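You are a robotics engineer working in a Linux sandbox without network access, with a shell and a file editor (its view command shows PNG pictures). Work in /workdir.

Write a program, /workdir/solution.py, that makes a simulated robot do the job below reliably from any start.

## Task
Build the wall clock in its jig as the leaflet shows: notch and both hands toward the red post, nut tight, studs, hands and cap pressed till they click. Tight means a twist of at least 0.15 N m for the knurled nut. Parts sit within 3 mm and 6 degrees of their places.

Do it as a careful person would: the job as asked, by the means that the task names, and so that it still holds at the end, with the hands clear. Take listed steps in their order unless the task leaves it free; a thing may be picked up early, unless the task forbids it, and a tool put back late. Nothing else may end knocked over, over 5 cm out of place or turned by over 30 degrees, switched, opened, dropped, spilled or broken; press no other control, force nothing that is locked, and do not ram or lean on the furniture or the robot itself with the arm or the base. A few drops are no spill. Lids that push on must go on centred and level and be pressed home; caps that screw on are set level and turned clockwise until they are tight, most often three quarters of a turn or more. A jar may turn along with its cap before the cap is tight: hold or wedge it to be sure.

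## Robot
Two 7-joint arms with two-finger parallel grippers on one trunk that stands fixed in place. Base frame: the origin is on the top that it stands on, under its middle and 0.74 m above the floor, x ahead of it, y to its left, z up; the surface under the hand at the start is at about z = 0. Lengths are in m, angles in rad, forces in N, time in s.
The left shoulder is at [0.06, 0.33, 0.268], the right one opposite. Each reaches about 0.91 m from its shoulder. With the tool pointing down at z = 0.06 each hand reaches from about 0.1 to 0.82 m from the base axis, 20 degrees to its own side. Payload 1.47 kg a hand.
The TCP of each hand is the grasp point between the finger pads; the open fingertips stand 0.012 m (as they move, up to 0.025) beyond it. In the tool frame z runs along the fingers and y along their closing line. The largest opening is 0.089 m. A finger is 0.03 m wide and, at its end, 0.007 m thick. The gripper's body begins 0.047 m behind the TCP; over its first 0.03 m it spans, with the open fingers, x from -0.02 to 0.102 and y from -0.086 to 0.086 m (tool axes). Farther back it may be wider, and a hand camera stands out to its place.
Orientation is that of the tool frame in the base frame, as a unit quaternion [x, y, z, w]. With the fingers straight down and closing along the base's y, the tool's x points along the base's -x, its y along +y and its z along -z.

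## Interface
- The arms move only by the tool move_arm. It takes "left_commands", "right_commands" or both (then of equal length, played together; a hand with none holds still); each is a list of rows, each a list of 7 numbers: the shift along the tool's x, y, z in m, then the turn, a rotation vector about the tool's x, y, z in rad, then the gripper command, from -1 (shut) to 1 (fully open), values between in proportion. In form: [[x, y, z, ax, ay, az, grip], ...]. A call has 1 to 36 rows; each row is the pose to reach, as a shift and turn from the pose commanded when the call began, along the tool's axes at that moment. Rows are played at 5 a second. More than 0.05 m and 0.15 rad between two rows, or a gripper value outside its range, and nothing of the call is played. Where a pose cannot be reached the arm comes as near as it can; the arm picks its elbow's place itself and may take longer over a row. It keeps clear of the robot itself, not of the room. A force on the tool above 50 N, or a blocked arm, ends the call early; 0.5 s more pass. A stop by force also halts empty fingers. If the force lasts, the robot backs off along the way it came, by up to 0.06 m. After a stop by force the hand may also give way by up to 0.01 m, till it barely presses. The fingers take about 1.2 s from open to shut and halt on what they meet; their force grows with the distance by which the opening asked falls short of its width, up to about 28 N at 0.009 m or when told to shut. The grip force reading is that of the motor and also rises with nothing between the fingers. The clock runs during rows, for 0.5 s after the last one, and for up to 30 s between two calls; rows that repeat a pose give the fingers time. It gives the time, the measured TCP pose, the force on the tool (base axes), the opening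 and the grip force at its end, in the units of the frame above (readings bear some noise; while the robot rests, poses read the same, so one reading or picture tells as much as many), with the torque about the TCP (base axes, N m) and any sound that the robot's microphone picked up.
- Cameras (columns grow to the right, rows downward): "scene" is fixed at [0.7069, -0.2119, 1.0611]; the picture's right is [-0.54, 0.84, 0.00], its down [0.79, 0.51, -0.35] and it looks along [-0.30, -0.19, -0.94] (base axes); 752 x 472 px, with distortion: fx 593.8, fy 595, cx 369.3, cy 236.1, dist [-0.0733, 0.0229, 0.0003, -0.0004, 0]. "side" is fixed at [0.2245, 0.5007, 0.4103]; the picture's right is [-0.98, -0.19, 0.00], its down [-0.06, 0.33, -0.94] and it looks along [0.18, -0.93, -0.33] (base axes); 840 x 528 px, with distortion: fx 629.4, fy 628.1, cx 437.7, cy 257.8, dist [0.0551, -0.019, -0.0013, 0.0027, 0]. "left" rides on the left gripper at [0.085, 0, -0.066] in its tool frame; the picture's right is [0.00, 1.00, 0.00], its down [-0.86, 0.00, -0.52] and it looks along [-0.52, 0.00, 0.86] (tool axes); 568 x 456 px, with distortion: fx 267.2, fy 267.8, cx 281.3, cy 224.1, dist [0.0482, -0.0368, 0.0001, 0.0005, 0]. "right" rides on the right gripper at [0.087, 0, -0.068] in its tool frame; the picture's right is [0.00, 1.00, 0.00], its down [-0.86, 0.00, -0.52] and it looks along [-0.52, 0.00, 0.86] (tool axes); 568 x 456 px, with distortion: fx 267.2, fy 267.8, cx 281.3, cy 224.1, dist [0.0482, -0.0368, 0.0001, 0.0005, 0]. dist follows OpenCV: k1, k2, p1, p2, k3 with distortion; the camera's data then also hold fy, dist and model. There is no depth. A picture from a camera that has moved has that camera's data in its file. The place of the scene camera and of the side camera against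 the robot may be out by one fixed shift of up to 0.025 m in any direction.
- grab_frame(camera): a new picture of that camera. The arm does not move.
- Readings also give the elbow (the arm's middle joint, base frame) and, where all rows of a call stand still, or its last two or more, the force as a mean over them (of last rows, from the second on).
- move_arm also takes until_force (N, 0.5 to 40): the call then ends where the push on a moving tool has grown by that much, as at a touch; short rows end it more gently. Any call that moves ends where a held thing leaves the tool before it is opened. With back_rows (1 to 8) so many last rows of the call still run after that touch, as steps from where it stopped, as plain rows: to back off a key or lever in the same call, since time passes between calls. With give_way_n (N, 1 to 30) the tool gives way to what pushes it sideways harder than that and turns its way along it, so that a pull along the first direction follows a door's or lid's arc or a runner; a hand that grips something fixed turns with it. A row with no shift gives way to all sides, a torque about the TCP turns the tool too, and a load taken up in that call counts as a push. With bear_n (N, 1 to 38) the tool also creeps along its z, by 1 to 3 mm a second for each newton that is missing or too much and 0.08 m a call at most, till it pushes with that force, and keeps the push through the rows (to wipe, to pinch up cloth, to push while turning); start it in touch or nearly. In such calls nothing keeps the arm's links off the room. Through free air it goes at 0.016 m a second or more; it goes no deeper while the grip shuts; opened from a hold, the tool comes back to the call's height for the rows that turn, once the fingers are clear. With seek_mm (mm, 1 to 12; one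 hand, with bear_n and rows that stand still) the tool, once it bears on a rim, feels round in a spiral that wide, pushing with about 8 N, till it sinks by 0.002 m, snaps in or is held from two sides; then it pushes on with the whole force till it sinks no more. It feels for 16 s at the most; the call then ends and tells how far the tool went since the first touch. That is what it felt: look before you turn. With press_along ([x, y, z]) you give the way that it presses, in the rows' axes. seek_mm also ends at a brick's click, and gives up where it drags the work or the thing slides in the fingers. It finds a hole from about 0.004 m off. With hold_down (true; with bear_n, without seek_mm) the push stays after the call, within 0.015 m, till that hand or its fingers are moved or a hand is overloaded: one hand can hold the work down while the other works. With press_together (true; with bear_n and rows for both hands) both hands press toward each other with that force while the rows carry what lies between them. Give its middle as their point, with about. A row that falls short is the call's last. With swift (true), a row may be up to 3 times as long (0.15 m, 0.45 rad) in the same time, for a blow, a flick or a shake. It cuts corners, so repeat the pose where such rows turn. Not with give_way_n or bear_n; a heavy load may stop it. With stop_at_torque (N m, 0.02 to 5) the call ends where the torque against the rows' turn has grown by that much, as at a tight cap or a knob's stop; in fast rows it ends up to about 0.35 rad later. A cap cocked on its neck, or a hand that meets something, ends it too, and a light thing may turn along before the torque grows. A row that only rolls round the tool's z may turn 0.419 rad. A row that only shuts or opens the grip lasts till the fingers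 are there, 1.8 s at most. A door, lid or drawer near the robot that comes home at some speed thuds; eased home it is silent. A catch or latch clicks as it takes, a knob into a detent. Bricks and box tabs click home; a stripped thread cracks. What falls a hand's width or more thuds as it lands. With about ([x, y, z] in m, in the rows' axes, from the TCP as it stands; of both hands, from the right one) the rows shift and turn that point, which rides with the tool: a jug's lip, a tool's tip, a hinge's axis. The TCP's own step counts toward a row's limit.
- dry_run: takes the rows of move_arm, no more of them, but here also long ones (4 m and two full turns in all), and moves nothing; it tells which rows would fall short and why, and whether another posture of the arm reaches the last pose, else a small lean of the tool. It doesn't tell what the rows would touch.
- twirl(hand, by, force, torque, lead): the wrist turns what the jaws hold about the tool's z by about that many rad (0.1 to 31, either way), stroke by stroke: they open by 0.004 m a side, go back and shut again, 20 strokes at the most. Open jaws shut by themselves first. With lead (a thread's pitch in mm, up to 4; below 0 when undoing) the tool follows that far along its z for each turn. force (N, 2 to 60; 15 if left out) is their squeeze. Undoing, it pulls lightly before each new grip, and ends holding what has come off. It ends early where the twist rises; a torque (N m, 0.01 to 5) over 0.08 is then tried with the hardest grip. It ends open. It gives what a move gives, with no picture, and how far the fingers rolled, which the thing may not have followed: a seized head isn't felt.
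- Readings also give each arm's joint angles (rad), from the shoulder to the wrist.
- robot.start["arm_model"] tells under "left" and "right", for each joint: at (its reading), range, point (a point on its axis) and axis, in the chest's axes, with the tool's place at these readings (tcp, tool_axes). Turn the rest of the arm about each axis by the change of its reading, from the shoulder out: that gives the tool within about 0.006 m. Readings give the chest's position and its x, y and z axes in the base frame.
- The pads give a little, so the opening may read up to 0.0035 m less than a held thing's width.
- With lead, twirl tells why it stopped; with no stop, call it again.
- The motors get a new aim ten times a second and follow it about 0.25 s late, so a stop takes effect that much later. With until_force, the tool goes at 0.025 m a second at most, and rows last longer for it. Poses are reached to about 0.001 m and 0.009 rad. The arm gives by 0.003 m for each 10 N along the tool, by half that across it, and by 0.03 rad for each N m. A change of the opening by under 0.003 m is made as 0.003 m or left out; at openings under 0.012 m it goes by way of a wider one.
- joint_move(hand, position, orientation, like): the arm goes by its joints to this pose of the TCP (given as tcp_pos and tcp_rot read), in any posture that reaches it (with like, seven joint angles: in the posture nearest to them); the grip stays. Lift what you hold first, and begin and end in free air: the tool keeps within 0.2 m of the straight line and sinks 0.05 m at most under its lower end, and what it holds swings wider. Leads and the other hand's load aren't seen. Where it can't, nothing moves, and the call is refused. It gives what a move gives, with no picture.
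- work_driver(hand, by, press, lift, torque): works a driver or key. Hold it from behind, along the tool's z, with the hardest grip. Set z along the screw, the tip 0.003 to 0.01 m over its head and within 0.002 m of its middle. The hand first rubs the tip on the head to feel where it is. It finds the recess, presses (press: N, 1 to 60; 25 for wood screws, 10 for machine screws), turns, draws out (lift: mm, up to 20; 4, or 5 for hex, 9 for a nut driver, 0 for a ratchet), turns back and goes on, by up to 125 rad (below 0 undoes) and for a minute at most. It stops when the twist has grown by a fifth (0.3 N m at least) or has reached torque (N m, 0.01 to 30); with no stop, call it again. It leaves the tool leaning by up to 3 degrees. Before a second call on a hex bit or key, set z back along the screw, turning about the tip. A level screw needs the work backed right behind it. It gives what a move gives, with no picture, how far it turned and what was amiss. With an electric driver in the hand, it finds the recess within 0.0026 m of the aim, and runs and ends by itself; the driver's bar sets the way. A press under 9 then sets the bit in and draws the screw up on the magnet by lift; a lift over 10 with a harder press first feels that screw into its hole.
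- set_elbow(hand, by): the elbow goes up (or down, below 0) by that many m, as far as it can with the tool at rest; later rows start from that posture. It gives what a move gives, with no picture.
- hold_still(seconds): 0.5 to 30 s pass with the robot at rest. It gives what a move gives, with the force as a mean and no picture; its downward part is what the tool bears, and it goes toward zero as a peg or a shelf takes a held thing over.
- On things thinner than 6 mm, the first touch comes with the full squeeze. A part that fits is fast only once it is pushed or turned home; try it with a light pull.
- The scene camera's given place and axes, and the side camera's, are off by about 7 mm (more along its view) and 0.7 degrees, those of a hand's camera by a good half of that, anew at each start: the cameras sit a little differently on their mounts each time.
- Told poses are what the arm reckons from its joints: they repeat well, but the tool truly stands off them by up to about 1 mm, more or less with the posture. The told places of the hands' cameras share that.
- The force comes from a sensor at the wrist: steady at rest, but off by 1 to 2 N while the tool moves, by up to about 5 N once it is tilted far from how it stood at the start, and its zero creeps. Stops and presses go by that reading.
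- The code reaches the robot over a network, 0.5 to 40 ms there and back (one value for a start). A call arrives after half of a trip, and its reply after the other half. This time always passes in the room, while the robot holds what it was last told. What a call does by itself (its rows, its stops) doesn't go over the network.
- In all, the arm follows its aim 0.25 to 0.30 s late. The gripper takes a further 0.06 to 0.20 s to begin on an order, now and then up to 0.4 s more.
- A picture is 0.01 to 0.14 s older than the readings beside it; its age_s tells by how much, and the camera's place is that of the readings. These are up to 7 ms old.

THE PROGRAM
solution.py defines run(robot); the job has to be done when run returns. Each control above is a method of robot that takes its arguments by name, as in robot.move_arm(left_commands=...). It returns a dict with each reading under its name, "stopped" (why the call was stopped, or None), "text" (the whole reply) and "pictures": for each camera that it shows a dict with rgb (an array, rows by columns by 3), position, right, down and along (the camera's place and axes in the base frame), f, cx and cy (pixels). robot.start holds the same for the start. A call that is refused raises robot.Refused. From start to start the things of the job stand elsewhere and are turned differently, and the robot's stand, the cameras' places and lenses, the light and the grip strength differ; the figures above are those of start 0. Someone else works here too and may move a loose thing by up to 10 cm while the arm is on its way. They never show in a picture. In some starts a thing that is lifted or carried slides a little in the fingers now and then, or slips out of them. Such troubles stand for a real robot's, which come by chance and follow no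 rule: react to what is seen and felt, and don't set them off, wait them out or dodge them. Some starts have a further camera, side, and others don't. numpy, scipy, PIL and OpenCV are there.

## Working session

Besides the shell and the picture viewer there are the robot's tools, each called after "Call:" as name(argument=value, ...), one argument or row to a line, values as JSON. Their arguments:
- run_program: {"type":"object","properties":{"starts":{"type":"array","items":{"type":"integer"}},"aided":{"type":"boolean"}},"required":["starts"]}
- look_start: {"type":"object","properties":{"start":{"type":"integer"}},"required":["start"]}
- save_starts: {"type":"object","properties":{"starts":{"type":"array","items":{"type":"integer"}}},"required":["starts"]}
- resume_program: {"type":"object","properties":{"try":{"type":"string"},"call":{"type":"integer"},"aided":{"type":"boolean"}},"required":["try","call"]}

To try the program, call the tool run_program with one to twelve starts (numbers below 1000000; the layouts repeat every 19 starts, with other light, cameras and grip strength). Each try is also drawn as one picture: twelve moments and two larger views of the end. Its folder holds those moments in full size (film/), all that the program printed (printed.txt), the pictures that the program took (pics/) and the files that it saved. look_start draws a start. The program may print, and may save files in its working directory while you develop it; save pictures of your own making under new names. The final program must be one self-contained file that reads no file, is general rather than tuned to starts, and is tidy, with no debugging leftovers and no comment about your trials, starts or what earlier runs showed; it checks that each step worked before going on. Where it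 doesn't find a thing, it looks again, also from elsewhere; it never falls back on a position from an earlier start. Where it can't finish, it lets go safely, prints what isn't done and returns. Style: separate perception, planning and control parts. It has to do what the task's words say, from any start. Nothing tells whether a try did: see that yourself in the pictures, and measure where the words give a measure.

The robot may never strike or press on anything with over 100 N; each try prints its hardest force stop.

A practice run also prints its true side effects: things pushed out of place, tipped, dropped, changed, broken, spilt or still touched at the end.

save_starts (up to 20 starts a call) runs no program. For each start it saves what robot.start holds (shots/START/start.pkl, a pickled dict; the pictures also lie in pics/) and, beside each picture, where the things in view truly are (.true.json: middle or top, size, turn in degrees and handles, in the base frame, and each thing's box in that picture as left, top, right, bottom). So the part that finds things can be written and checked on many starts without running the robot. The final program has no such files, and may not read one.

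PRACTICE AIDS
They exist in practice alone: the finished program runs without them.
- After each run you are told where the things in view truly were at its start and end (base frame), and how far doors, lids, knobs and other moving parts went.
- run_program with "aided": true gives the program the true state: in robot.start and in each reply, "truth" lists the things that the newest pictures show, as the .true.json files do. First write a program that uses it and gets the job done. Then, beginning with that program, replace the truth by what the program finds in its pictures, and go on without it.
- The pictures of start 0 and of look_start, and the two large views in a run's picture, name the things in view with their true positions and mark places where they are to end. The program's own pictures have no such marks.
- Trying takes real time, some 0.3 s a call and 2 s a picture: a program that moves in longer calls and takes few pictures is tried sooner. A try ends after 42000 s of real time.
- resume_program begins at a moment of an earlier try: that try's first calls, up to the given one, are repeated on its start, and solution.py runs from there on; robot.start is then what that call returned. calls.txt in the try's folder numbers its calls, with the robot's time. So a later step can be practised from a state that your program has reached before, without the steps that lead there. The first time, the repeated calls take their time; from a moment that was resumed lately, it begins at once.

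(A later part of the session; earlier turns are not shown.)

```bash
cd /workdir && cat src/45_rig.py
```

```text
class Rig:
    """The working arm with its camera and its load, moving among the things on the bench."""

    SIGHTING_OFFSETS = [(-0.05, 0, 0), (-0.03, 0.04, 0), (-0.03, -0.04, 0), (0, 0.045, 0), (0, -0.045, 0), (0, 0, -0.01)]

    def __init__(self, arm, bench):
        self.arm, self.bench = arm, bench
        self.mount = np.eye(4)
        self.load = None
        self.dropped = None  # what has slipped out, and where
        self.snaps_at_take = 0
        self.misses = []  # the grasps in which the fingers have failed to get a thing
        self.berth = 0.006  # the room that the hand leaves when it comes up to a part from the side

    @property
    def load_pose(self):
        return self.arm.pose @ self.load.held

    @property
    def has_taken(self):
        """Whether the last grasp has lifted its thing, even if that has since slipped out."""
        return self.load is not None or self.dropped is not None

    def balls(self, opening=None):
        balls = gripper_balls(self.arm.opening if opening is None else opening)
        return balls if self.load is None else np.r_[balls, self.load.balls()]

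    def rate(self, chains, margin=0.004, opening=None, solids=None):
        """For each chain of poses, the cost of passing it, and the postures along it."""
        solids = self.bench.obstacles() if solids is None else solids
        if not len(chains):
            return np.zeros(0), []
        rated = self.arm.planner.postures(chains, self.balls(opening), solids, self.arm.posture, margin, 0.1 if self.load else 0.03)
        return np.array([cost for cost, _ in rated]), [postures for _, postures in rated]

    def travel(self, posture, pose, roam):
        """Goes through free air to a pose, in this posture, and tells whether it got there."""
        arm = self.arm
        for _ in range(2):
            route = arm.planner.path(arm.posture, posture, self.balls(), self.bench.obstacles(), bool(self.load), roam)
            if route is None:
                log('no path', roam)  #DBG
                return False
            arrived = arm.follow(route, pose)
            self.check_load()
            if arm.reply["stopped"]:
                self.bench.surprises.append(Ball(arm.pose[:3, 3] + 0.05 * unit((pose - arm.pose)[:3, 3]), 0.03))
                raise Trouble("the arm ran into something")
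            if arrived:
                return True
        return False

    def go(self, chains, margin=0.004, bias=0.0, opening=None, solids=None, roam=True):
        """Goes to the start of the best chain of poses that the arm can pass, and tells which it is, or None.

        It makes a detour only if it can't get to any of the best in a plain way."""
        costs, postures = self.rate(chains, margin, opening, solids)
        best = list(np.argsort(costs + bias)[:min(4, np.isfinite(costs).sum())])
        for roaming, index in list(itertools.product(sorted({False, roam}), best)):
            if index in best and self.travel(postures[index][0], chains[index][0], roaming):
                if len(chains[index]) == 1 or self.arm.can_pass(chains[index][1:]):
                    return index
                best.remove(index)
        log('NO WAY', len(chains), np.isfinite(costs).sum())  #DBG
        return None

    def reach(self, chains, place_name, **options):
        index = self.go(chains, **options)
        if index is None:
            raise Trouble(f"the arm found no way to {place_name}")
        return index

    def withdraw(self, target, stride):
        """Goes straight to a pose in free air, even if the report of a lost load cuts the move short."""
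        if not self.arm.move(target, stride) and self.arm.lost_load:
            self.arm.move(target, stride)

    def rise(self, height):
        """Lifts the tool until the fingertips stand at least at this height."""
        missing = height - lowest_corner(self.arm.aim)
        if missing > 0.002:
            self.withdraw(shifted(self.arm.aim, missing * Z), 0.02)

    # Looking

    def view(self):
        self.arm.wait(0.5)
        view = View(self.arm.picture(), self.mount, self.arm.pose, self.arm.opening)
        _snap(self, _caller())  #DBG
        return view

    def arm_solids(self):
        """The whole arm as it stands, for the pictures of a fixed camera."""
        centres, radii = self.arm.kinematics.balls(self.arm.posture, gripper_balls(self.arm.opening)[-23:])
        return self.arm.planner.own_base + self.bench.other_arm + [Ball(*ball) for ball in zip(centres[0], radii)]

    def screens(self, but=None):
        """What may hide a thing from the hand camera."""
        return self.bench.room()[1:4] + self.bench.things(but) + self.bench.other_arm + self.arm.planner.own_base

    def look_at(self, target, distance, azimuths=ALL_ROUND, elevations=(1.3,)):
        """A view of a target from one of these directions, earlier elevations preferred, or None."""
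        screens = [solid for solid in self.screens() if solid.distance(target) > 0.0045]
        for farther, lower in ((0.0, 0.0), (0.05, 0.2), (0.1, 0.2)):
            options = [(viewpoint(target, distance + farther, azimuth, elevation - lower), 0.4 * rank)
                       for rank, elevation in enumerate(elevations) for azimuth in azimuths]
            options = [option for option in options if not hidden(screens, place(option[0], CAMERA_PLACE), target[None], 0.004)[0]]
            if self.go([[pose] for pose, _ in options], 0.008, np.array([bias for _, bias in options])) is not None:
                return self.view()
        return None

    def look_twice(self, target, distance, elevations):
        """Views of a target from two sides, as far as the arm gets there."""
        first = self.look_at(target, distance, ALL_ROUND, elevations)
        if first is None:
            return []
        second = self.look_at(target, distance, other_sides(first, target), elevations)
        return [first] if second is None else [first, second]

    # Taking and setting down

    def sighting_ways(self, grasp, solids):
        """Straight ways to above a grasp from where its part looks different; the last comes from above."""
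        balls = gripper_balls(grasp.width + grasp.gap)
        ways = [[grasp.back(0.025 + 0.03 * share) @ make_pose(share * np.array(offset)) for share in (1, 0.8, 0.6, 0.4, 0.2)]
                for offset in self.SIGHTING_OFFSETS]
        rooms = [min((distance_to(solids, place(tool, balls[:, :3])) - balls[:, 3]).min() for tool in way) for way in ways]
        return [way for way, room in zip(ways[:-1], rooms) if room > self.berth] + ways[-1:]

    def approach(self, grasps, but, margin, bias=0.0):
        """Brings the open hand over the best of the grasps. Gives its index and two views of the part, or None."""
        solids = self.bench.obstacles(but)
        costs = np.array([grasp.cost + 3 * sum(map(grasp.likeness, self.misses)) for grasp in grasps]) + bias
        for opening in {grasp.width + grasp.gap for grasp in grasps}:
            group = [index for index, grasp in enumerate(grasps) if grasp.width + grasp.gap == opening]
            costs[group] += self.rate([grasps[index].chain() for index in group], margin, opening, solids)[0]
        for index in np.argsort(costs)[:min(3, np.isfinite(costs).sum())]:
            grasp = grasps[index]
            self.arm.set_opening(grasp.width + grasp.gap)
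            chains = [way + grasp.chain() for way in self.sighting_ways(grasp, solids)]
            log('sighting ways', len(chains))  #DBG
            if self.go(chains, margin, 0.3 * np.arange(len(chains)), grasp.width + grasp.gap, solids) is not None:
                aside = self.view()
                if not self.arm.move(grasp.back(0.025), until_force=6):
                    self.misses.append(grasp)
                    self.berth += 0.005
                    raise Trouble("the hand met something on its way to a part")
                return index, [aside, self.view()]
        return None

    def take(self, grasp, thing, pose, squeeze=0.0):
        """Lowers the hand into a grasp, shuts it to the opening `squeeze` and lifts the thing that lies at the pose."""
        arm, way, surface = self.arm, grasp.way, grasp.spare is not None
        self.misses.append(grasp)
        arm.settle(grasp.back(0.015), -0.005 * way, 0.0004)
        short = 0.015
        for _ in range(2):
            touched = arm.touch((short + 0.005 * surface) * way, 2.5 if surface else 4, 0.002)
            short = (grasp.tool[:3, 3] - arm.pose[:3, 3]) @ way
            if short < 0.0025:
                break
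        log('  take: touched', touched, 'short', mm(short))  #DBG
        if short > 0.0025:
            arm.move(grasp.back(0.04))
            raise Trouble(f"the fingers met something above the {thing.name}")
        if surface and (grasp.spare or not touched):
            arm.shift(-(grasp.spare if touched else 0.005) * way)
        for _ in range(3):
            arm.set_opening(squeeze)
            if not arm.reply["stopped"]:
                break
            arm.set_opening(grasp.width + grasp.gap)
        arm.wait(0.5)
        origin, caught = arm.pose, -0.0035 < arm.opening - grasp.width < 0.0025
        if caught:
            arm.lost_load = False
            self.misses.pop()
            self.load, self.snaps_at_take = Load(thing, squared(inverse(origin) @ pose), arm.opening, origin), arm.snaps
            log('  held', mm((inverse(origin) @ pose)[:3, 3]), mm(arm.opening))  #DBG
        else:
            arm.set_opening(grasp.width + grasp.gap)
        self.withdraw(grasp.back(0.035), 0.012)
        if not caught:
            raise Trouble(f"the fingers missed the {thing.name}")
        self.check_load()

    def check_load(self, look=False):
        """Raises Trouble if what the hand held has left it, or has turned in it.

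        The opening tells little about the soft rubber washer, so that is looked for, on any doubt or on request."""
        arm, load = self.arm, self.load
        if load is None or not (look or arm.lost_load or arm.opening < load.width - 0.0017):
            return
        if not look:
            arm.wait(1.5)
        if load.thing is RUBBER and shows_rubber(self.view(), self.load_pose):
            arm.lost_load, load.width = False, arm.opening
            return
        arm.lost_load = False
        if arm.opening > arm.asked_opening + 0.003:
            load.width = arm.opening
            raise Trouble(f"the {load.thing.name} turned in the fingers")
        self.dropped, self.load = (load.thing, self.load_pose[:3, 3]), None
        raise Trouble(f"the {load.thing.name} slipped out of the fingers")

    def release(self, gap=0.008):
        width, self.load = self.load.width, None
        self.arm.set_opening(width + gap)
        self.arm.lost_load = False

    def set_down(self, tools, solids=None, bias=0.0):
        """Puts the load down with the tool at the best of these poses, and tells where it then lies."""
        chains = [[tool @ make_pose(-0.04 * Z), shifted(tool, 0.006 * Z)] for tool in tools]
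        tool = tools[self.reach(chains, "a place to set its load down", margin=0.0, bias=bias, solids=solids)]
        self.arm.move(shifted(tool, 0.008 * Z), until_force=5)
        self.arm.touch(-0.011 * Z, 2.5)
        self.check_load()
        pose = self.load_pose
        self.release()
        self.arm.move(self.arm.aim @ make_pose(-0.04 * Z))
        return pose

    def topple(self, part, pose):
        """Tips a flat part that stands on its rim over onto its underside, with the shut fingers."""
        top = pose[:3, 3] + 0.4 * part.radius * Z
        ways = [[fingers_at(top + behind * pose[:3, 2], yaw_of(pose) + turn) for behind in (0.023, 0.001)] for turn in (0, np.pi)]
        self.arm.set_opening(0)
        start, end = ways[self.reach([[shifted(way[0], 0.04 * Z), *way] for way in ways], f"the {part.name}", margin=0.001)]
        self.arm.move(start, until_force=4)
        self.arm.move(end, stride=0.002, until_force=4)
        self.arm.shift(0.04 * Z)

    def let_go(self):
        """The last resort: lowers the load onto whatever lies below it and opens the fingers there."""
        self.arm.touch(-lowest_corner(self.arm.aim) * Z, stride=0.005)
        self.release()
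        self.arm.move(self.arm.aim @ make_pose(-0.04 * Z))

    # Fitting

    def insert(self, seat, search, start, force=2.5, doubt=None, tries=9):
        """Lowers the load from the height `start` to its seat, trying offsets until it has passed all barriers.

        With `doubt` the tool feels round for the hole, unless the load is through by that much already."""
        arm, offset = self.arm, np.zeros(3)
        for _ in range(tries):
            above = seat @ flat_pose(*offset, start - seat[2, 3])
            arm.settle(above @ inverse(self.load.held), 0.004 * Z, about=self.load.held[:3, 3])
            self.check_load()
            landed = inverse(seat) @ self.load_pose
            for _ in range(3):
                touched = arm.touch((seat[2, 3] - 0.002 - self.load_pose[2, 3]) * Z, force)
                height = self.load_pose[2, 3]
                near_seat = search.is_through(height) and height < seat[2, 3] + 0.008
                if not touched or search.explains(height) or near_seat:
                    break
            log('  insert', self.load.thing.name, 'offset', mm(landed[:2, 3]), round(np.degrees(yaw_of(landed)), 2), 'stop', mm(height), touched)  #DBG
            if doubt and not search.is_through(height + doubt):
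                arm.seek()
                log('  seek', mm((inverse(seat) @ self.load_pose)[:2, 3]), mm(self.load_pose[2, 3]))  #DBG
            self.check_load()
            if search.is_through(self.load_pose[2, 3]) and np.linalg.norm((self.load_pose - seat)[:2, 3]) < 0.0065:
                return
            if 'peek' in _LOG: _LOG['peek']('stopped')  #DBG
            offset = search.stopped((*landed[:2, 3], yaw_of(landed)), height)
            arm.shift((start - self.load_pose[2, 3]) * Z, stride=0.005)
        raise Trouble(f"the {self.load.thing.name} did not go on")

    def press_home(self, tools, opening, point, share):
        """Presses with the fingertips, which touch at each of these tool poses.

        The push acts on the line that lies by `share` of the way from the tool's axis to the point.
        Tells whether the fingers met anything."""
        arm, snaps = self.arm, self.arm.snaps
        arm.set_opening(opening)
        nearest = min(tools, key=lambda tool: np.linalg.norm(turn_of(inverse(tool) @ arm.aim)))
        step = inverse(nearest) @ arm.aim
        if np.linalg.norm(step[:2, 3]) > 0.005 or np.linalg.norm(turn_of(step)) > 0.3:
            chains = [[shifted(tool, 0.035 * Z), shifted(tool, 0.016 * Z)] for tool in tools]
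            nearest = tools[self.reach(chains, "a part that is to be pressed", margin=0.001)]
        arm.settle(shifted(nearest, 0.014 * Z), 0.005 * Z, 0.0004)
        unloaded = arm.wrench
        for _ in range(2):
            touched = arm.touch((nearest[2, 3] - 0.004 - arm.aim[2, 3]) * Z, 2.5)
            if not touched or arm.pose[2, 3] < nearest[2, 3] + 0.003:
                break
        log('  press from', mm(arm.pose[:3, 3] - nearest[:3, 3]), touched)  #DBG
        if touched:
            arm.press(unloaded, 0.006, share * place(inverse(nearest), point)[1])
        arm.move(shifted(nearest, 0.03 * Z))
        return touched or arm.snaps > snaps
```

```bash
cd /workdir && ls runs/056_start245 | grep -E "^07[4-8]"; grep -n "def sight_held_hand" -A28 src/47_scout.py; cat dev/pk.py
```

```text
0742_approach.pkl
0761_sight_held_hand.pkl
0768_sight_held_hand.pkl
0782_sight_shaft.pkl
0785_sight_shaft.pkl
256:    def sight_held_hand(self):
257-        """Corrects the turn of a clock hand in the fingers, and tells whether its blade showed clearly."""
258-        rig, view = self.rig, self.rig.view()
259-        part, expected, spreads = rig.load.thing, rig.load_pose, (0.002, 0.0005, 0.001, 0.01, 0.03, 0.03)
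260-        fits = [fit_outline([view], part_outline(part), expected @ flat_pose(0, 0, turn), (), spreads, 3, margin=0.0)
261-                for turn in np.radians(np.arange(-30, 31, 3))]
262-        pose, support = max(fits, key=lambda fit: fit[1])
263-        log('in hand', part.name, np.degrees(turn_of(inverse(expected) @ pose)), np.round([fit[1] for fit in fits], 2))  #DBG
264-        _tell(rig, part, expected)  #DBG
265-        clear = support > max(0.6, min(fit[1] for fit in fits) + 0.15)
266-        if clear:
267-            rig.load.held = rig.load.held @ flat_pose(0, 0, yaw_of(inverse(expected) @ pose))
268-        return clear
269-
270-    def sees_stud(self, index):
271-        """Whether a stud stands in this hole; where one view leaves doubt, it looks again from another side."""
272-        head, pose = Body("head", STUD_BODY.pieces[:1]), shifted(self.bench.hole(index), 0.001 * Z)
273-        azimuths, seen = ALL_ROUND, False
274-        for _ in range(3):
275-            view = self.rig.look_at(place(pose, head.middle), 0.14, azimuths, (1.1, 1.3))
276-            if view is None:
277-                break
278-            patch = Patch(view, head, place(pose, head.middle), [])
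279-            if patch.usable:
280-                fitted, mismatch = fit_body([patch], head, pose, (0.0003, 0.0003, 0.0005, 0.02, 0.02))
281-                log('stud', index, mm((fitted - pose)[:3, 3]), mismatch)  #DBG
282-                _tell(self.rig, STUD_BODY, pose)  #DBG
283-                if mismatch < 0.15 and patch.yellowness > 0.55 and np.linalg.norm((fitted - pose)[:3, 3]) < 0.0035:
284-                    return True
import sys, pickle, cv2, numpy as np
# pk.py out cols scale [crop=x0,y0,x1,y1] files.pkl
a=sys.argv[1:]; out,cols,sc=a[0],int(a[1]),float(a[2]); a=a[3:]; crop=None
if a[0].startswith('crop='): crop=[int(x) for x in a[0][5:].split(',')]; a=a[1:]
ims=[]
for f in a:
    im=pickle.load(open(f,'rb'))['pic']['rgb'][:,:,::-1].copy() if f.endswith('pkl') else cv2.imread(f)
    if crop: im=im[crop[1]:crop[3],crop[0]:crop[2]]
    im=(255*(im/255.)**0.75).astype(np.uint8)
    im=cv2.resize(im,None,fx=sc,fy=sc,interpolation=cv2.INTER_CUBIC if sc>1 else cv2.INTER_AREA)
    cv2.putText(im,f.split('/')[-1][:-4],(2,12),0,0.45,(0,255,0),1); ims.append(im)
h=max(i.shape[0] for i in ims); w=max(i.shape[1] for i in ims)
ims=[cv2.copyMakeBorder(i,0,h-i.shape[0],0,w-i.shape[1],cv2.BORDER_CONSTANT) for i in ims]
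while len(ims)%cols: ims.append(np.zeros_like(ims[0]))
cv2.imwrite('/workdir/view/'+out+'.png',np.vstack([np.hstack(ims[i:i+cols]) for i in range(0,len(ims),cols)]))
```

```bash
cd /workdir && for r in runs/055* runs/056*; do echo "== $r"; grep -E "in hand|seated (hour|minute)|seek .*|insert (hour|minute)" $r/log.txt | grep -A12 "in hand hour" | cut -c1-95 | grep -v "^--"; done 2>/dev/null | head -330
```

```text
== runs/055_start211
[790 1312 1885] in hand hour hand [0.1133 0.783  0.0721] [0.52 0.6  0.63 0.52 0.5  0.5  0.47 0.
[793 1320 1894]   insert hour hand offset [-0.   -0.21] 0.08 stop 87.65 True
[795 1321 1897] in hand hour hand [-0.0127 -0.9691 -0.14  ] [0.42 0.33 0.3  0.36 0.31 0.24 0.39
[809 1335 1919] seated hour hand [ 0.46 -0.3   0.16] [-0.      0.8127  0.4487] 0.85858585858585
[827 1355 1935] in hand minute hand [0.0451 0.3157 0.8562] [0.41 0.47 0.51 0.49 0.48 0.45 0.42 
[832 1364 1945]   insert minute hand offset [-0.23 -0.18] 0.13 stop 95.16 True
[834 1365 1948] in hand minute hand [-0.0426 -1.1296 -0.0124] [0.35 0.3  0.36 0.34 0.33 0.35 0.
[850 1382 1978] seated minute hand [ 0.36 -0.39  0.58] [-0.      0.3307  0.2084] 0.751879699248
== runs/055_start212
[700 1138 1856] in hand hour hand [0.0172 0.196  0.1235] [0.52 0.55 0.5  0.57 0.45 0.41 0.45 0.
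[703 1146 1866]   insert hour hand offset [-0.05 -0.1 ] -0.01 stop 87.23 True
[705 1148 1870] in hand hour hand [ 0.0422 -0.7853 -0.092 ] [0.38 0.34 0.37 0.34 0.35 0.35 0.32
[720 1164 1896] seated hour hand [-0.21 -0.18  0.33] [-0.      0.9177 -0.0317] 0.87878787878787
[739 1185 1913] in hand minute hand [ 0.0175 -0.1497 -0.2202] [0.49 0.43 0.51 0.49 0.54 0.49 0.
[743 1193 1921]   insert minute hand offset [-0.01 -0.14] -0.11 stop 95.18 True
[745 1194 1924] in hand minute hand [-0.0234 -1.0459  0.0192] [0.28 0.33 0.33 0.31 0.39 0.36 0.
[760 1210 1951] seated minute hand [-0.23 -0.15  0.36] [-0.      0.528  -0.1618] 0.735632183908
[788 1248 1994]   seek [1.02 0.15] 101.81
== runs/055_start214
[743 1209 1676] in hand hour hand [-0.256   0.4857  0.4128] [0.79 0.75 0.75 0.7  0.65 0.62 0.53
[747 1218 1685]   insert hour hand offset [-0.11  0.21] -0.07 stop 86.99 True
[749 1219 1688] in hand hour hand [-0.0751  0.031  -0.1861] [0.69 0.67 0.63 0.66 0.6  0.58 0.55
[764 1235 1715] seated hour hand [-0.07  0.05  1.26] [ 0.      1.0282 -0.4728] 0.91145833333333
[783 1256 1732] in hand minute hand [-0.0462  0.7235  0.1502] [0.76 0.78 0.77 0.76 0.67 0.61 0.
[792 1268 1744]   insert minute hand offset [-0.29 -0.01] -0.25 stop 100.01 True
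[793 1274 1758]   seek [ 0.94 -1.05] 94.91
[795 1275 1761] in hand minute hand [-0.0445 -1.2484  0.6035] [0.75 0.74 0.76 0.75 0.65 0.61 0.
[807 1286 1778] seated minute hand [ 0.75 -0.65  1.1 ] [-0.     -0.0493  0.0996] 0.869565217391
[839 1326 1819]   seek [-1.01  0.06] 101.62
== runs/055_start215
[632 1034 1662] in hand hour hand [0.0802 0.5463 0.3112] [0.83 0.75 0.75 0.67 0.7  0.54 0.53 0.
[635 1041 1670]   insert hour hand offset [-0.08  0.09] 0.28 stop 87.81 True
[637 1042 1673] in hand hour hand [ 0.1081  0.3382 -0.1367] [0.75 0.76 0.75 0.71 0.7  0.63 0.63
[650 1055 1694] seated hour hand [-0.24 -0.01  1.  ] [ 0.      0.7453 -0.4321] 0.90104166666666
[669 1076 1710] in hand minute hand [ 0.0869  0.4834 -0.129 ] [0.84 0.89 0.84 0.78 0.74 0.64 0.
[674 1084 1720]   insert minute hand offset [ 0.12 -0.03] -0.22 stop 95.37 True
[676 1086 1723] in hand minute hand [-0.0706 -1.3001  0.7155] [0.71 0.72 0.66 0.67 0.6  0.55 0.
[690 1100 1747] seated minute hand [-0.1  -0.14  1.75] [-0.      0.2212 -0.3825] 0.869090909090
[753 1190 1832]   seek [ 0.62 -0.59] 102.35
== runs/055_start216
[766 1243 1827] in hand hour hand [0.0751 0.1934 0.135 ] [0.5  0.53 0.44 0.38 0.42 0.39 0.4  0.
[774 1255 1839]   insert hour hand offset [-0.02  0.12] -0.15 stop 92.93 True
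[775 1258 1845]   seek [ 0.06 -0.04] 87.73
[777 1259 1848] in hand hour hand [-0.0576 -1.8939 -0.2674] [0.33 0.33 0.38 0.42 0.3  0.26 0.32
[794 1279 1885] seated hour hand [-0.28  0.14 -1.36] [ 0.     -0.475   5.6366] 0.59090909090909
[808 1296 1900] seated hour hand [-0.23 -0.39  1.43] [-0.      6.2376  2.5254] 0.74747474747474
[825 1316 1917] seated hour hand [-0.31 -0.23  1.77] [-0.      5.809   2.2466] 0.80303030303030
[839 1333 1931] seated hour hand [-0.59 -0.21  1.12] [-0.      4.6651 -0.3158] 0.75757575757575
[859 1357 1964] seated hour hand [-0.19 -0.4   1.36] [-0.      0.4531  1.8224] 0.75252525252525
[878 1378 1981] in hand minute hand [-0.0791  1.063   0.2738] [0.63 0.69 0.61 0.63 0.49 0.55 0.
[882 1384 1987]   insert minute hand offset [ 0.24 -0.12] -0.01 stop 105.54 True
[883 1388 1995]   seek [-0.83 -1.09] 95.24
[885 1389 1998] in hand minute hand [ 0.1194 -1.6247  1.1206] [0.51 0.5  0.51 0.52 0.42 0.37 0.
[900 1405 2023] seated minute hand [-0.29 -1.11  0.07] [-0.     -0.7238  0.2574] 0.742753623188
[939 1460 2080]   seek [ 1.91 -0.75] 101.87
== runs/055_start217
[683 1114 1639] in hand hour hand [ 0.0219  0.0119 -0.452 ] [0.52 0.52 0.38 0.38 0.38 0.33 0.31
[688 1124 1651]   insert hour hand offset [-0.23  0.19] -0.23 stop 87.1 True
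[690 1126 1654] in hand hour hand [ 0.0553 -1.7885 -0.0773] [0.22 0.32 0.28 0.28 0.31 0.29 0.22
[705 1141 1680] seated hour hand [ 0.2  -0.29  0.3 ] [-0.      1.1479  0.2541] 0.82323232323232
[778 1228 1750] in hand minute hand [-0.0121 -0.5425  9.6679] [0.25 0.24 0.33 0.32 0.29 0.26 0.
[783 1234 1759]   insert minute hand offset [-0.02  0.09] 0.21 stop 107.18 True
[784 1238 1771]   seek [-2.48 -0.71] 101.13
[793 1248 1786]   insert minute hand offset [ 0.66 -0.41] 0.1 stop 107.56 True
[794 1252 1797]   seek [-2.49 -0.54] 100.76
[798 1256 1803]   insert minute hand offset [-0.79 -0.54] 0.1 stop 106.56 True
[799 1259 1810]   seek [-2.41 -0.43] 100.99
[803 1262 1816]   insert minute hand offset [-0.7   0.82] 0.21 stop 106.74 True
[804 1267 1828]   seek [-2.44  0.39] 100.93
[814 1277 1843]   insert minute hand offset [0.5  0.83] 0.1 stop 107.6 True
[815 1282 1855]   seek [-2.37 -0.33] 100.87
== runs/055_start218
[730 1225 1710] in hand hour hand [ 0.0627  0.3804 -0.4097] [0.39 0.5  0.5  0.38 0.36 0.33 0.34
[737 1237 1723]   insert hour hand offset [ 0.2  -0.36] 0.08 stop 87.87 True
[739 1238 1726] in hand hour hand [-0.0595 -2.4042 -0.0868] [0.28 0.27 0.27 0.26 0.26 0.24 0.26
[754 1254 1753] seated hour hand [-0.13 -0.27 -0.02] [-0.      0.8925  0.4647] 0.81818181818181
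[773 1276 1769] in hand minute hand [ 0.0114 -0.4851  0.1866] [0.42 0.41 0.43 0.46 0.46 0.44 0.
[776 1281 1775]   insert minute hand offset [0.12 0.  ] 0.16 stop 100.07 True
[777 1288 1790]   seek [-0.72 -0.74] 94.77
[779 1289 1793] in hand minute hand [-0.0607 -0.5809  0.1871] [0.27 0.25 0.26 0.27 0.27 0.29 0.
[792 1302 1814] seated minute hand [-0.4  -0.54  0.23] [-0.     -0.3534  0.3743] 0.689393939393
[824 1344 1857]   seek [-0.68  1.25] 101.58
== runs/055_start220
[711 1170 1772] in hand hour hand [0.0486 0.1956 0.502 ] [0.39 0.48 0.51 0.49 0.45 0.42 0.44 0.
[715 1178 1780]   insert hour hand offset [ 0.16 -0.22] -0.23 stop 93.72 True
[716 1184 1797]   seek [-1.6  -0.76] 87.73
[718 1185 1800] in hand hour hand [-0.034  -0.6199 -0.1173] [0.36 0.33 0.3  0.38 0.4  0.39 0.32
[733 1201 1827] seated hour hand [-0.05 -0.15  0.49] [-0.      0.9828 -0.146 ] 0.85858585858585
[757 1227 1849] in hand minute hand [-0.0767 -0.1635 -0.3908] [0.43 0.46 0.47 0.49 0.43 0.48 0.
[760 1232 1855]   insert minute hand offset [0.1  0.04] 0.04 stop 95.47 True
[762 1233 1859] in hand minute hand [-0.058  -0.322   0.0519] [0.28 0.32 0.35 0.33 0.33 0.38 0.
[777 1249 1885] seated minute hand [ 0.21 -0.05  0.79] [-0.     -0.4761 -0.0255] 0.909433962264
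== runs/055_start222
[747 1279 1880] in hand hour hand [0.0688 1.0024 0.7067] [0.48 0.51 0.49 0.43 0.38 0.44 0.4  0.
[755 1291 1890]   insert hour hand offset [0.   0.38] -0.07 stop 93.03 True
[756 1297 1904]   seek [ 0.78 -1.42] 87.83
[758 1298 1907] in hand hour hand [ 0.0901 -1.6302 -0.1861] [0.29 0.21 0.3  0.31 0.38 0.28 0.29
[771 1311 1928] seated hour hand [-0.23 -0.14  0.43] [-0.      1.2422  0.3021] 0.81313131313131
[789 1332 1945] in hand minute hand [-0.0419 -0.7684 -0.0258] [0.41 0.43 0.44 0.45 0.43 0.44 0.
[795 1342 1955]   insert minute hand offset [ 0.31 -0.13] -0.2 stop 95.02 True
[797 1343 1958] in hand minute hand [ 0.0301 -1.1741  0.2453] [0.23 0.29 0.32 0.29 0.31 0.32 0.
[811 1358 1982] seated minute hand [-0.5  -0.05  0.33] [-0.      0.1807 -0.0029] 0.735074626865
== runs/055_start224
[757 1253 1839] in hand hour hand [ 0.0465  1.0056 -0.0689] [0.55 0.6  0.61 0.54 0.44 0.46 0.46
[761 1262 1848]   insert hour hand offset [ 0.28 -0.04] 0.2 stop 87.17 True
[763 1263 1851] in hand hour hand [ 0.1725 -0.544  -0.3503] [0.38 0.45 0.38 0.39 0.38 0.39 0.38
[780 1282 1890] seated hour hand [-0.02  0.41  2.8 ] [  3.4543   6.1802 -33.8152] 0.83561643835
[795 1306 1912] seated hour hand [-0.28  0.32 -0.28] [ 0.      1.8144 -2.4361] 0.64432989690721
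[809 1324 1927] seated hour hand [-0.14  0.9   0.11] [ 0.      2.1553 -1.65  ] 0.64432989690721
[823 1342 1941] seated hour hand [-0.37 -0.22 -1.18] [ 0.      1.2441 -3.1122] 0.65463917525773
[843 1366 1976] seated hour hand [ 0.55 -0.04  1.18] [ 0.      0.9023 -2.4267] 0.87628865979381
[869 1395 1999] in hand minute hand [0.0273 0.0125 0.2863] [0.75 0.66 0.72 0.7  0.67 0.57 0.49 
[873 1401 2006]   insert minute hand offset [ 0.13 -0.19] -0.07 stop 99.82 True
[874 1407 2018]   seek [1.31 0.06] 94.84
[876 1408 2021] in hand minute hand [-0.1515 -0.6323  0.6563] [0.55 0.57 0.56 0.56 0.46 0.47 0.
[889 1422 2039] seated minute hand [ 1.22 -0.13  1.84] [-0.     -0.053  -0.5239] 0.832727272727
[917 1462 2086]   seek [0.19 0.05] 102.18
== runs/055_start225
[669 1124 1753] in hand hour hand [-0.0382  0.7     0.1358] [0.62 0.55 0.62 0.55 0.51 0.46 0.44
[673 1132 1763]   insert hour hand offset [-0.2   0.09] 0.03 stop 87.3 True
[675 1133 1766] in hand hour hand [ 0.0141 -0.0362 -0.2494] [0.6  0.61 0.57 0.54 0.51 0.41 0.42
[690 1149 1792] seated hour hand [-0.25 -0.    0.3 ] [ 0.      0.9792 -0.4875] 0.88082901554404
[708 1170 1808] in hand minute hand [ 0.1302  0.6705 -0.9195] [0.78 0.75 0.69 0.7  0.68 0.57 0.
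[714 1179 1819]   insert minute hand offset [-0.23 -0.02] -0.15 stop 95.1 True
[716 1180 1822] in hand minute hand [-0.0799 -0.2372  0.4428] [0.66 0.62 0.64 0.58 0.51 0.51 0.
[729 1193 1842] seated minute hand [ 0.38 -0.4   0.16] [-0.     -0.6174  0.1978] 0.797101449275
== runs/055_start226
[821 1289 1698] in hand hour hand [0.1805 1.0858 4.7005] [0.52 0.39 0.51 0.51 0.47 0.45 0.43 0.
[828 1301 1710]   insert hour hand offset [-0.33  0.07] -0.16 stop 87.8 True
[830 1302 1713] in hand hour hand [ 0.2643 -0.569  -0.2384] [0.38 0.42 0.35 0.37 0.38 0.32 0.35
[846 1319 1744] seated hour hand [ 0.08 -0.09  0.36] [-0.      0.9439  0.8322] 0.82828282828282
[869 1346 1764] in hand minute hand [ 0.1185 -1.4065  4.0802] [0.45 0.5  0.52 0.47 0.43 0.43 0.
[872 1352 1771]   insert minute hand offset [0.08 0.19] -0.17 stop 94.45 True
[874 1353 1774] in hand minute hand [-0.1175 -1.2306  0.3928] [0.36 0.33 0.37 0.33 0.34 0.35 0.
[889 1369 1800] seated minute hand [-0.05 -0.36  0.72] [-0.      0.0856  0.4723] 0.707407407407
[919 1407 1842]   seek [-1.15 -0.59] 101.49
== runs/056_start228
[645 1057 1477] in hand hour hand [-0.1578  0.4869 -0.358 ] [0.78 0.76 0.74 0.65 0.62 0.58 0.52
[653 1070 1490]   insert hour hand offset [0.08 0.37] -0.35 stop 92.09 True
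[654 1076 1506]   seek [ 1.21 -0.12] 86.79
[656 1077 1510] in hand hour hand [-0.1523  0.061  -0.1227] [0.67 0.61 0.64 0.62 0.61 0.51 0.54
[673 1095 1547] seated hour hand [-1.41 -0.19  0.63] [-0.      2.4758 -0.3482] 0.73575129533678
[697 1124 1588] seated hour hand [-0.09 -0.04  0.82] [-0.      0.9528 -4.5663] 0.79797979797979
[724 1154 1614] in hand minute hand [0.077  0.1472 0.4535] [0.51 0.49 0.47 0.49 0.51 0.47 0.41 
[727 1160 1622]   insert minute hand offset [ 0.1  -0.08] -0.11 stop 94.95 True
[729 1161 1626] in hand minute hand [ 0.0148 -1.0873  0.0241] [0.29 0.32 0.32 0.35 0.41 0.34 0.
[742 1174 1648] seated minute hand [-0.15 -0.31  0.94] [-0.      0.4416 -0.044 ] 0.740310077519
== runs/056_start229
[816 1287 1822] in hand hour hand [-0.035   0.4569  0.0232] [0.77 0.62 0.67 0.69 0.64 0.61 0.51
[821 1296 1831]   insert hour hand offset [-0.3   0.02] -0.01 stop 92.27 True
[822 1302 1846]   seek [ 1.34 -0.78] 87.17
[824 1302 1849] in hand hour hand [0.0748 0.4684 0.0913] [0.71 0.71 0.69 0.71 0.63 0.53 0.53 0.
[839 1318 1877] seated hour hand [-0.01  0.01  0.19] [0.     0.8275 0.1026] 0.9015544041450777
[865 1346 1900] in hand minute hand [0.0397 0.1508 0.767 ] [0.79 0.81 0.79 0.81 0.68 0.66 0.62 
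[869 1352 1906]   insert minute hand offset [-0.16  0.24] -0.13 stop 100.05 True
[870 1357 1919]   seek [ 0.51 -0.09] 94.65
[872 1358 1922] in hand minute hand [0.0529 0.1805 0.1263] [0.73 0.74 0.66 0.66 0.6  0.51 0.45 
[888 1375 1951] seated minute hand [0.4  0.11 0.73] [-0.      0.0798 -0.1294] 0.850909090909091
== runs/056_start230
[782 1270 1850] in hand hour hand [-0.0064  0.0634  0.4114] [0.43 0.54 0.51 0.42 0.43 0.41 0.39
[786 1279 1861]   insert hour hand offset [-0.23  0.12] 0.05 stop 87.61 True
[788 1280 1864] in hand hour hand [ 0.0833 -1.2984  0.0707] [0.39 0.4  0.4  0.4  0.45 0.37 0.37
[804 1297 1895] seated hour hand [ 0.01 -0.17  0.17] [-0.      0.7625  0.2015] 0.82323232323232
[822 1317 1911] in hand minute hand [ 0.1121 -0.4366  0.7298] [0.39 0.41 0.48 0.45 0.43 0.47 0.
[826 1324 1919]   insert minute hand offset [ 0.06 -0.07] 0.27 stop 94.98 True
[828 1326 1922] in hand minute hand [-0.0159 -0.8036  0.1372] [0.31 0.25 0.31 0.3  0.27 0.32 0.
[849 1349 1972] seated minute hand [-0.54 -0.3   1.89] [-0.     5.251  1.151] 0.747169811320754
[870 1373 2010] seated minute hand [ 0.11 -0.13  0.64] [-0.      0.1094  2.2765] 0.742424242424
== runs/056_start232
[828 1295 1968] in hand hour hand [ 0.0284  0.4905 -0.0368] [0.49 0.58 0.46 0.4  0.44 0.4  0.41
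[832 1303 1979]   insert hour hand offset [0.08 0.13] -0.14 stop 87.32 True
[834 1304 1982] in hand hour hand [-0.0133 -1.6658  0.0011] [0.39 0.44 0.43 0.31 0.37 0.35 0.39
[848 1319 2007] seated hour hand [-0.09 -0.18  0.06] [-0.      1.3115  0.5045] 0.84343434343434
[867 1340 2024] in hand minute hand [-0.0469  0.1008  0.124 ] [0.42 0.38 0.42 0.46 0.39 0.39 0.
[872 1348 2035]   insert minute hand offset [ 0.16 -0.  ] 0.15 stop 95.08 True
[874 1349 2038] in hand minute hand [-0.1482 -0.7668 -0.0705] [0.35 0.35 0.36 0.36 0.37 0.41 0.
[892 1368 2077] seated minute hand [-0.41 -0.37  2.59] [-0.      5.0233 -1.2235] 0.794676806083
[912 1391 2112] seated minute hand [ 0.05 -0.31  0.88] [-0.     -1.7332  0.7898] 0.634057971014
[939 1428 2162]   seek [-0.07 -1.17] 101.25
== runs/056_start235
[775 1245 1890] in hand hour hand [-0.0596  0.0318  0.7633] [0.54 0.48 0.51 0.47 0.46 0.45 0.42
[778 1252 1898]   insert hour hand offset [-0.03  0.04] 0.07 stop 92.4 True
[779 1254 1904]   seek [-0.81 -0.17] 87.2
[781 1255 1907] in hand hour hand [ 0.0826 -0.9987  0.1307] [0.41 0.38 0.32 0.4  0.36 0.32 0.29
[794 1268 1926] seated hour hand [-0.11 -0.04  0.2 ] [-0.      0.7844  0.2009] 0.84848484848484
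[813 1289 1943] in hand minute hand [-0.1133 -0.4047 -0.1753] [0.51 0.45 0.45 0.5  0.46 0.48 0.
[816 1294 1948]   insert minute hand offset [-0.08 -0.15] 0.11 stop 101.61 True
[817 1296 1954]   seek [-0.45 -0.04] 95.81
[819 1297 1957] in hand minute hand [ 0.0121 -0.4351  0.118 ] [0.33 0.3  0.36 0.35 0.35 0.33 0.
[837 1317 1995] seated minute hand [0.07 0.13 1.07] [-0.      0.2855 -0.1618] 0.749019607843137
== runs/056_start238
[731 1183 1707] in hand hour hand [ -0.0591  -0.0195 -29.9857] [0.87 0.78 0.78 0.8  0.71 0.68 0
[740 1197 1720]   insert hour hand offset [ 0.11 -0.24] -0.17 stop 93.19 True
[741 1204 1738]   seek [ 0.41 -0.72] 88.1
[743 1205 1741] in hand hour hand [-0.2546  0.589  30.1649] [0.57 0.56 0.53 0.53 0.61 0.6  0.67
[746 1209 1753] in hand hour hand [-0.0983  0.4047 -0.0693] [0.72 0.73 0.71 0.71 0.65 0.6  0.63
[763 1227 1788] seated hour hand [-1.25 -0.02  0.31] [-0.      2.3326  1.9493] 0.71875
[779 1246 1807] seated hour hand [-1.03 -0.07  0.26] [-0.      1.4945 -1.6617] 0.75520833333333
[795 1266 1825] seated hour hand [-1.31 -0.34  1.26] [-0.      2.7221  0.5944] 0.73958333333333
[817 1291 1864] seated hour hand [ 0.31 -0.44  0.24] [-0.      0.7288 -2.201 ] 0.82323232323232
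[837 1315 1884] in hand minute hand [-0.0288  0.5186 -0.2331] [0.84 0.79 0.81 0.74 0.69 0.64 0.
[841 1322 1894]   insert minute hand offset [-0.17  0.21] -0.27 stop 94.9 True
[843 1323 1897] in hand minute hand [-0.0058  0.3829 -0.0537] [0.67 0.69 0.72 0.69 0.63 0.55 0.
[858 1339 1922] seated minute hand [ 0.25 -0.36  0.69] [-0.     -0.1484  0.134 ] 0.850909090909
[885 1376 1965]   seek [-0.56 -0.73] 101.67
== runs/056_start240
[649 1091 1614] in hand hour hand [ 0.154  -0.4901 29.4174] [0.81 0.82 0.8  0.74 0.66 0.67 0.55
[654 1102 1627]   insert hour hand offset [-0.11 -0.08] 0.18 stop 87.31 True
[656 1102 1630] in hand hour hand [  0.115    0.6594 -29.2781] [0.79 0.79 0.81 0.56 0.52 0.54 0
[659 1107 1642] in hand hour hand [ 0.1145  0.2227 -0.1203] [0.62 0.64 0.66 0.67 0.54 0.56 0.52
[673 1122 1668] seated hour hand [-0.27  0.69  1.5 ] [ 0.      1.095  -0.6055] 0.91752577319587
[702 1154 1698] in hand minute hand [-0.0317  0.2221  0.1657] [0.46 0.45 0.43 0.46 0.4  0.41 0.
[706 1161 1708]   insert minute hand offset [0.21 0.17] -0.02 stop 94.77 True
[708 1162 1711] in hand minute hand [-0.0232 -0.9221  0.0064] [0.27 0.3  0.28 0.35 0.29 0.3  0.
[728 1184 1762] seated minute hand [-0.37  0.22  2.67] [-0.      5.5576  0.2423] 0.787878787878
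[748 1207 1800] seated minute hand [0.37 0.19 1.58] [-0.      0.0486  1.1858] 0.730038022813688
== runs/056_start241
[821 1338 1906] in hand hour hand [-0.0374  0.094  -0.7213] [0.36 0.44 0.46 0.39 0.41 0.36 0.38
[824 1344 1911]   insert hour hand offset [ 0.01 -0.03] -0.05 stop 93.55 True
[825 1350 1926]   seek [-0.09 -1.71] 88.05
[827 1351 1929] in hand hour hand [ 0.0685 -1.2597  0.0882] [0.32 0.34 0.32 0.34 0.33 0.32 0.31
[845 1370 1965] seated hour hand [-0.49 -0.2   1.94] [-0.      5.2223 -2.1622] 0.87878787878787
[859 1387 1979] seated hour hand [-0.41  0.02  2.14] [-0.      5.4621  0.2353] 0.84848484848484
[880 1410 2017] seated hour hand [-0.39 -1.62  0.63] [-0.      0.7471  0.4085] 0.79797979797979
[898 1429 2033] in hand minute hand [-0.1363 -0.5203 -0.4195] [0.37 0.42 0.48 0.4  0.42 0.45 0.
[901 1433 2037]   insert minute hand offset [-0.04 -0.21] 0.0 stop 106.41 True
[902 1437 2047]   seek [-0.58 -1.57] 95.11
[904 1438 2051] in hand minute hand [-0.054  -0.9137 -0.0198] [0.3  0.31 0.26 0.28 0.28 0.28 0.
[924 1460 2103] seated minute hand [-0.14 -1.61  2.81] [ 0.6842  5.1031 -4.3762] 0.764705882352
[938 1479 2121] seated minute hand [-0.37 -0.76  2.56] [-0.      4.9041  1.211 ] 0.778210116731
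[961 1505 2160] seated minute hand [-0.75 -0.95  0.61] [-0.      0.1081  2.7347] 0.792156862745
[989 1540 2201]   seek [-1.11 -1.5 ] 102.21
== runs/056_start242
[752 1229 1729] in hand hour hand [-0.0003 -0.0636 -0.6373] [0.5  0.49 0.46 0.49 0.44 0.42 0.45
[755 1235 1737]   insert hour hand offset [ 0.16 -0.16] -0.12 stop 93.29 True
[756 1238 1743]   seek [-0.05  0.2 ] 87.19
[758 1239 1746] in hand hour hand [-0.0487 -1.1039  0.0522] [0.35 0.34 0.31 0.36 0.35 0.35 0.27
[771 1252 1769] seated hour hand [-0.27 -0.12 -0.1 ] [-0.      0.8635 -0.0287] 0.82828282828282
[789 1272 1788] in hand minute hand [-0.0399 -0.145  -0.0489] [0.42 0.46 0.39 0.43 0.45 0.4  0.
[798 1285 1802]   insert minute hand offset [-0.07 -0.05] -0.33 stop 100.65 True
[799 1287 1808]   seek [-0.47 -0.13] 95.65
[801 1288 1811] in hand minute hand [-0.0895 -0.6028 -0.029 ] [0.3  0.31 0.29 0.26 0.32 0.32 0.
[816 1304 1840] seated minute hand [ 0.09 -0.    0.71] [-0.      0.1299 -0.3693] 0.823529411764
[850 1348 1902]   seek [-1.09 -0.53] 101.78
== runs/056_start243
[770 1244 1756] in hand hour hand [0.0196 1.08   0.6264] [0.6  0.58 0.61 0.57 0.55 0.57 0.59 0.
[777 1254 1767]   insert hour hand offset [-0.08 -0.11] -0.21 stop 92.88 True
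[778 1260 1781]   seek [ 0.22 -1.05] 87.78
[780 1261 1785] in hand hour hand [ 0.1415 -1.165  -0.215 ] [0.44 0.39 0.4  0.43 0.43 0.35 0.45
[793 1275 1807] seated hour hand [-0.04 -0.12  0.15] [-0.      1.1245 -0.3477] 0.83333333333333
[812 1302 1829] in hand minute hand [-0.0076 -0.5825  0.1596] [0.52 0.54 0.53 0.54 0.53 0.54 0.
[818 1312 1840]   insert minute hand offset [0.18 0.22] 0.3 stop 95.02 True
[820 1312 1843] in hand minute hand [-0.019   0.0686 -0.0926] [0.42 0.42 0.45 0.4  0.41 0.42 0.
[837 1331 1878] seated minute hand [-0.23  0.11  2.88] [-0.      5.3656 -0.1386] 0.798479087452
[857 1354 1911] seated minute hand [ 0.09 -0.06  0.96] [-0.     -0.077   0.8649] 0.716981132075
[884 1390 1953]   seek [0.79 1.44] 103.17
== runs/056_start245
[761 1242 1807] in hand hour hand [-0.2932  1.0323 -6.1833] [0.55 0.49 0.53 0.44 0.53 0.47 0.46
[765 1249 1815]   insert hour hand offset [-0.05 -0.03] -0.09 stop 92.45 True
[766 1261 1844]   seek [0.38 0.09] 87.68
[768 1262 1848] in hand hour hand [-0.1928 -1.2869  0.077 ] [0.41 0.46 0.36 0.45 0.38 0.3  0.33
[785 1280 1882] seated hour hand [ 0.37 -0.02  0.82] [-0.      0.4137 -6.49  ] 0.80808080808080
[808 1307 1903] in hand minute hand [ 0.0298 -0.8357  0.4483] [0.43 0.4  0.45 0.4  0.43 0.37 0.
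[811 1312 1908]   insert minute hand offset [ 0.07 -0.08] 0.06 stop 100.41 True
[812 1318 1923]   seek [-0.06 -1.83] 94.72
[814 1319 1926] in hand minute hand [-0.1082 -0.9333  0.212 ] [0.37 0.41 0.44 0.39 0.33 0.35 0.
[828 1335 1949] seated minute hand [ 0.91 -0.96  1.06] [-0.      0.3869 -0.2204] 0.747126436781
[857 1376 2004]   seek [-1.55  0.  ] 101.48
== runs/056_start246
[724 1190 1687] in hand hour hand [ 0.3461 -0.4364 -1.2804] [0.78 0.79 0.79 0.78 0.72 0.63 0.62
[728 1198 1695]   insert hour hand offset [0.15 0.18] -0.14 stop 93.01 True
[729 1203 1709]   seek [ 0.3  -1.06] 87.78
[731 1204 1712] in hand hour hand [ 0.3423 -0.534   0.1735] [0.68 0.62 0.75 0.69 0.57 0.59 0.57
[748 1223 1752] seated hour hand [-0.03 -0.37  2.31] [  0.3698   5.2886 -13.9643] 0.85567010309
[763 1244 1771] seated hour hand [-1.28  0.17  0.53] [-0.      2.9005  2.2132] 0.70103092783505
[779 1263 1788] seated hour hand [-1.21 -0.11  0.69] [-0.      3.1385  0.5519] 0.71649484536082
[799 1287 1827] seated hour hand [ 0.21 -0.83  0.9 ] [-0.      0.9622 -1.8165] 0.80303030303030
[824 1318 1851] in hand minute hand [ 0.0768 -0.5597  0.5072] [0.53 0.55 0.47 0.52 0.55 0.46 0.
[833 1328 1861]   insert minute hand offset [0.15 0.09] 0.17 stop 106.04 True
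[834 1334 1876]   seek [ 1.63 -1.06] 95.81
[836 1336 1880] in hand minute hand [-0.0605 -1.0145 -0.0854] [0.4  0.35 0.37 0.39 0.36 0.42 0.
[851 1352 1907] seated minute hand [ 0.88 -1.01  1.55] [-0.      0.5763 -0.2457] 0.815094339622
[879 1392 1953]   seek [-0.42 -0.92] 102.5
```

```bash
cd /workdir && grep -n "def part_grasps" -B2 -A48 src/34_grasps.py; grep -n "def press" -A32 src/40_control.py; grep -n "HOUR\b\|MINUTE\b" src/00_head.py src/10_models.py
```

```text
65-
66-
67:def part_grasps(part, pose, solids, awkward=False):
68-    """The grasps of a flat part, however it lies, that bring the pads far enough down its edges.
69-
70-    The pads end short of the fingertips, so on a bare surface only the corners of far-leaning fingers get a hold.
71-    For a part in an `awkward` place, more turns, offsets and openings of the hand are tried."""
72-    solids = [solid for solid in solids if solid.distance(pose[:3, 3]) < 0.2]
73-    if part is not HANGER:
74-        solids += part_solids(part, pose)[1:]
75-    slants = [(0.0, 0.0), (-0.2, -0.009), (0.2, 0.009), (-0.6, -0.013), (0.6, 0.013), (-1.15, -0.0214)]
76-    slants += [(0.0, -0.011), (0.0, 0.011), (-0.9, -0.0165)] * awkward
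77-    turns = np.arange(24) * np.pi / 12 if awkward else ALL_ROUND
78-    if part is HANGER or (part.blade and not awkward):
79-        turns = ALL_ROUND[::6]
80-    tilted_washer = not part.blade and abs(pose[2, 2]) < 0.9999
81-    along = np.arctan2(pose[1, 2], pose[0, 2]) if tilted_washer else np.arctan2(-pose[0, 1], pose[1, 1])
82-    sinks = np.linspace(0, max(part.height / 2 - part.tips, 0.0025), 9)
83-    skew_cost = (2 if pose[2, 2] > 0 else 12) * bool(part.blade)  # rolled about its blade, a hand ends up on its side
84-    width, grasps = 2 * part.radius, []
85-    for gap in (0.012, 0.005)[:1 + awkward]:
86-        balls = np.r_[gripper_balls(width + gap), gripper_balls(width)[:56]]
87-        for (rank, x), turn, (lean, offset) in itertools.product(enumerate(part.grips), turns, slants):
88-            edge = place(pose, x * X + np.linspace(0, part.height, 21)[:, None] * Z)
89-            tool = fingers_at(edge[10], along + turn, lean, offset)
90-            tool = shifted(tool, (edge[10, 2] - lowest_corner(tool)) * Z)
91-            centres = place(tool, balls[:, :3]) - np.r_[-0.02, -0.01, sinks][:, None, None] * Z
92-            free = int(np.cumprod((distance_to(solids, centres) - balls[:, 3]).min(1) > -0.0005).sum()) - 2
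93-            if free <= 0:
94-                continue
95-            tool, grounded = shifted(tool, -sinks[free - 1] * Z), free < len(sinks)
96-            across, upward, ahead = place(inverse(tool), edge).T
97-            hold = part.height * np.mean((np.abs(across) < FINGER_HALF_WIDTH) & (ahead < PAD_END))
98-            if hold > 0.0006:
99-                cost = (2.2 * abs(lean) ** 0.5 + 1500 * max(0.0018 - hold, 0) + 0.5 * grounded + 0.2 * rank
100-                        + 30 * abs(offset) * (lean == 0) + 1.0 * (gap < 0.01)
101-                        + skew_cost * abs(np.sin(turn)) + 3 * abs(upward[-1] - upward[0]) / part.height)
102-                grasps.append(Grasp(tool, width, gap, cost, 0.0 if grounded else None, True))
103-    return distinct(grasps, 70, 0.4) if awkward else distinct(grasps, 14, 0.1)
104-
105-
106-def mounting_grasps(item, level):
107-    """The grasps in which a loose part can be mounted; there are none if it lies the wrong way."""
108-    foot = item.centre * (1, 1, 0) + (level + 0.001) * Z
109-    if item.body is STUD_BODY:
110-        along = np.arctan2(item.axis[1], item.axis[0])
111-        tools = [fingers_at(foot, along, 0, STUD_OFFSET)] if abs(item.axis[2]) < 0.15 else []
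112-    else:
113-        tools = [fingers_at(foot + 0.001 * Z, yaw) for yaw in ALL_ROUND] if item.axis[2] > 0.98 else []
114-    return [Grasp(tool, item.body.width) for tool in tools]
115-
117:    def press(self, unloaded, depth, off_centre=0.0):
118-        """Bears down from a touch, step by step and without sideways load, until something snaps; then eases off.
119-
120-        With `off_centre` the push is shared between the open fingers so that it acts that far along the tool's y."""
121-        start, snaps, load = self.aim, self.snaps, np.zeros(6)
122-        compliance = self.kinematics.compliance(self.posture)
123-        lever, hinge = start[:3, :3] @ (0, off_centre, fingertip(self.opening)), start[:3, 0]
124-        for _ in range(20):
125-            push = min(4.0, self.HARDEST_PRESS + 1 - load[2]) * Z - load[:3] * (0.7, 0.7, 0)
126-            imbalance = (load[3:] - np.cross(lever, load[:3])) @ hinge if off_centre else 0.0
127-            give = compliance @ np.r_[push, np.cross(lever, push) - imbalance * hinge]
128-            aim = shifted(turned(self.aim, self.aim[:3, 3], -give[3:]), -give[:3])
129-            reply = self.play([aim] * 3)
130-            load = self.wrench - unloaded
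131-            log('  press', load, mm(self.pose[:3, 3] - start[:3, 3]), self.snaps > snaps, 'at', mm((load[3:] - np.cross(lever, load[:3])) @ hinge / max(load[2], 1)), 'turn', np.degrees(turn_of(inverse(start) @ self.pose)).round(2))  #DBG
132-            if reply["stopped"]:
133-                break
134-            self.aim = aim
135-            if self.snaps > snaps or load[2] > self.HARDEST_PRESS or start[2, 3] - self.pose[2, 3] > depth:
136-                break
137-        self.move(start, stride=0.005, swing=0.01)
138-
139-    def seek(self):
140-        """Lets the tool feel round for a hole on whose rim its load stands."""
141-        self.play([self.aim] * 3, bear_n=5, seek_mm=3, press_along=[*map(float, -self.aim[2, :3])])
142-        self.aim = self.pose
143-
144-    def set_opening(self, opening):
145-        self.grip = self.grip_for(opening)
146-        self.play([self.aim])
147-
148-    def wait(self, seconds=0.6):
149-        self.call("hold_still", self.aim, seconds=seconds)
src/10_models.py:66:HOUR = Part("hour hand", 0.007, 0.0026, 0.007, 0.086, (0.052, 0.09, -np.pi / 2), 0.001,
src/10_models.py:68:MINUTE = Part("minute hand", 0.007, 0.00175, 0.007, 0.093, (0.052, -0.02, -np.pi / 2), 0.001,
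src/10_models.py:72:BOARD_PARTS = (HANGER, RUBBER, BRASS, HOUR, MINUTE)
```

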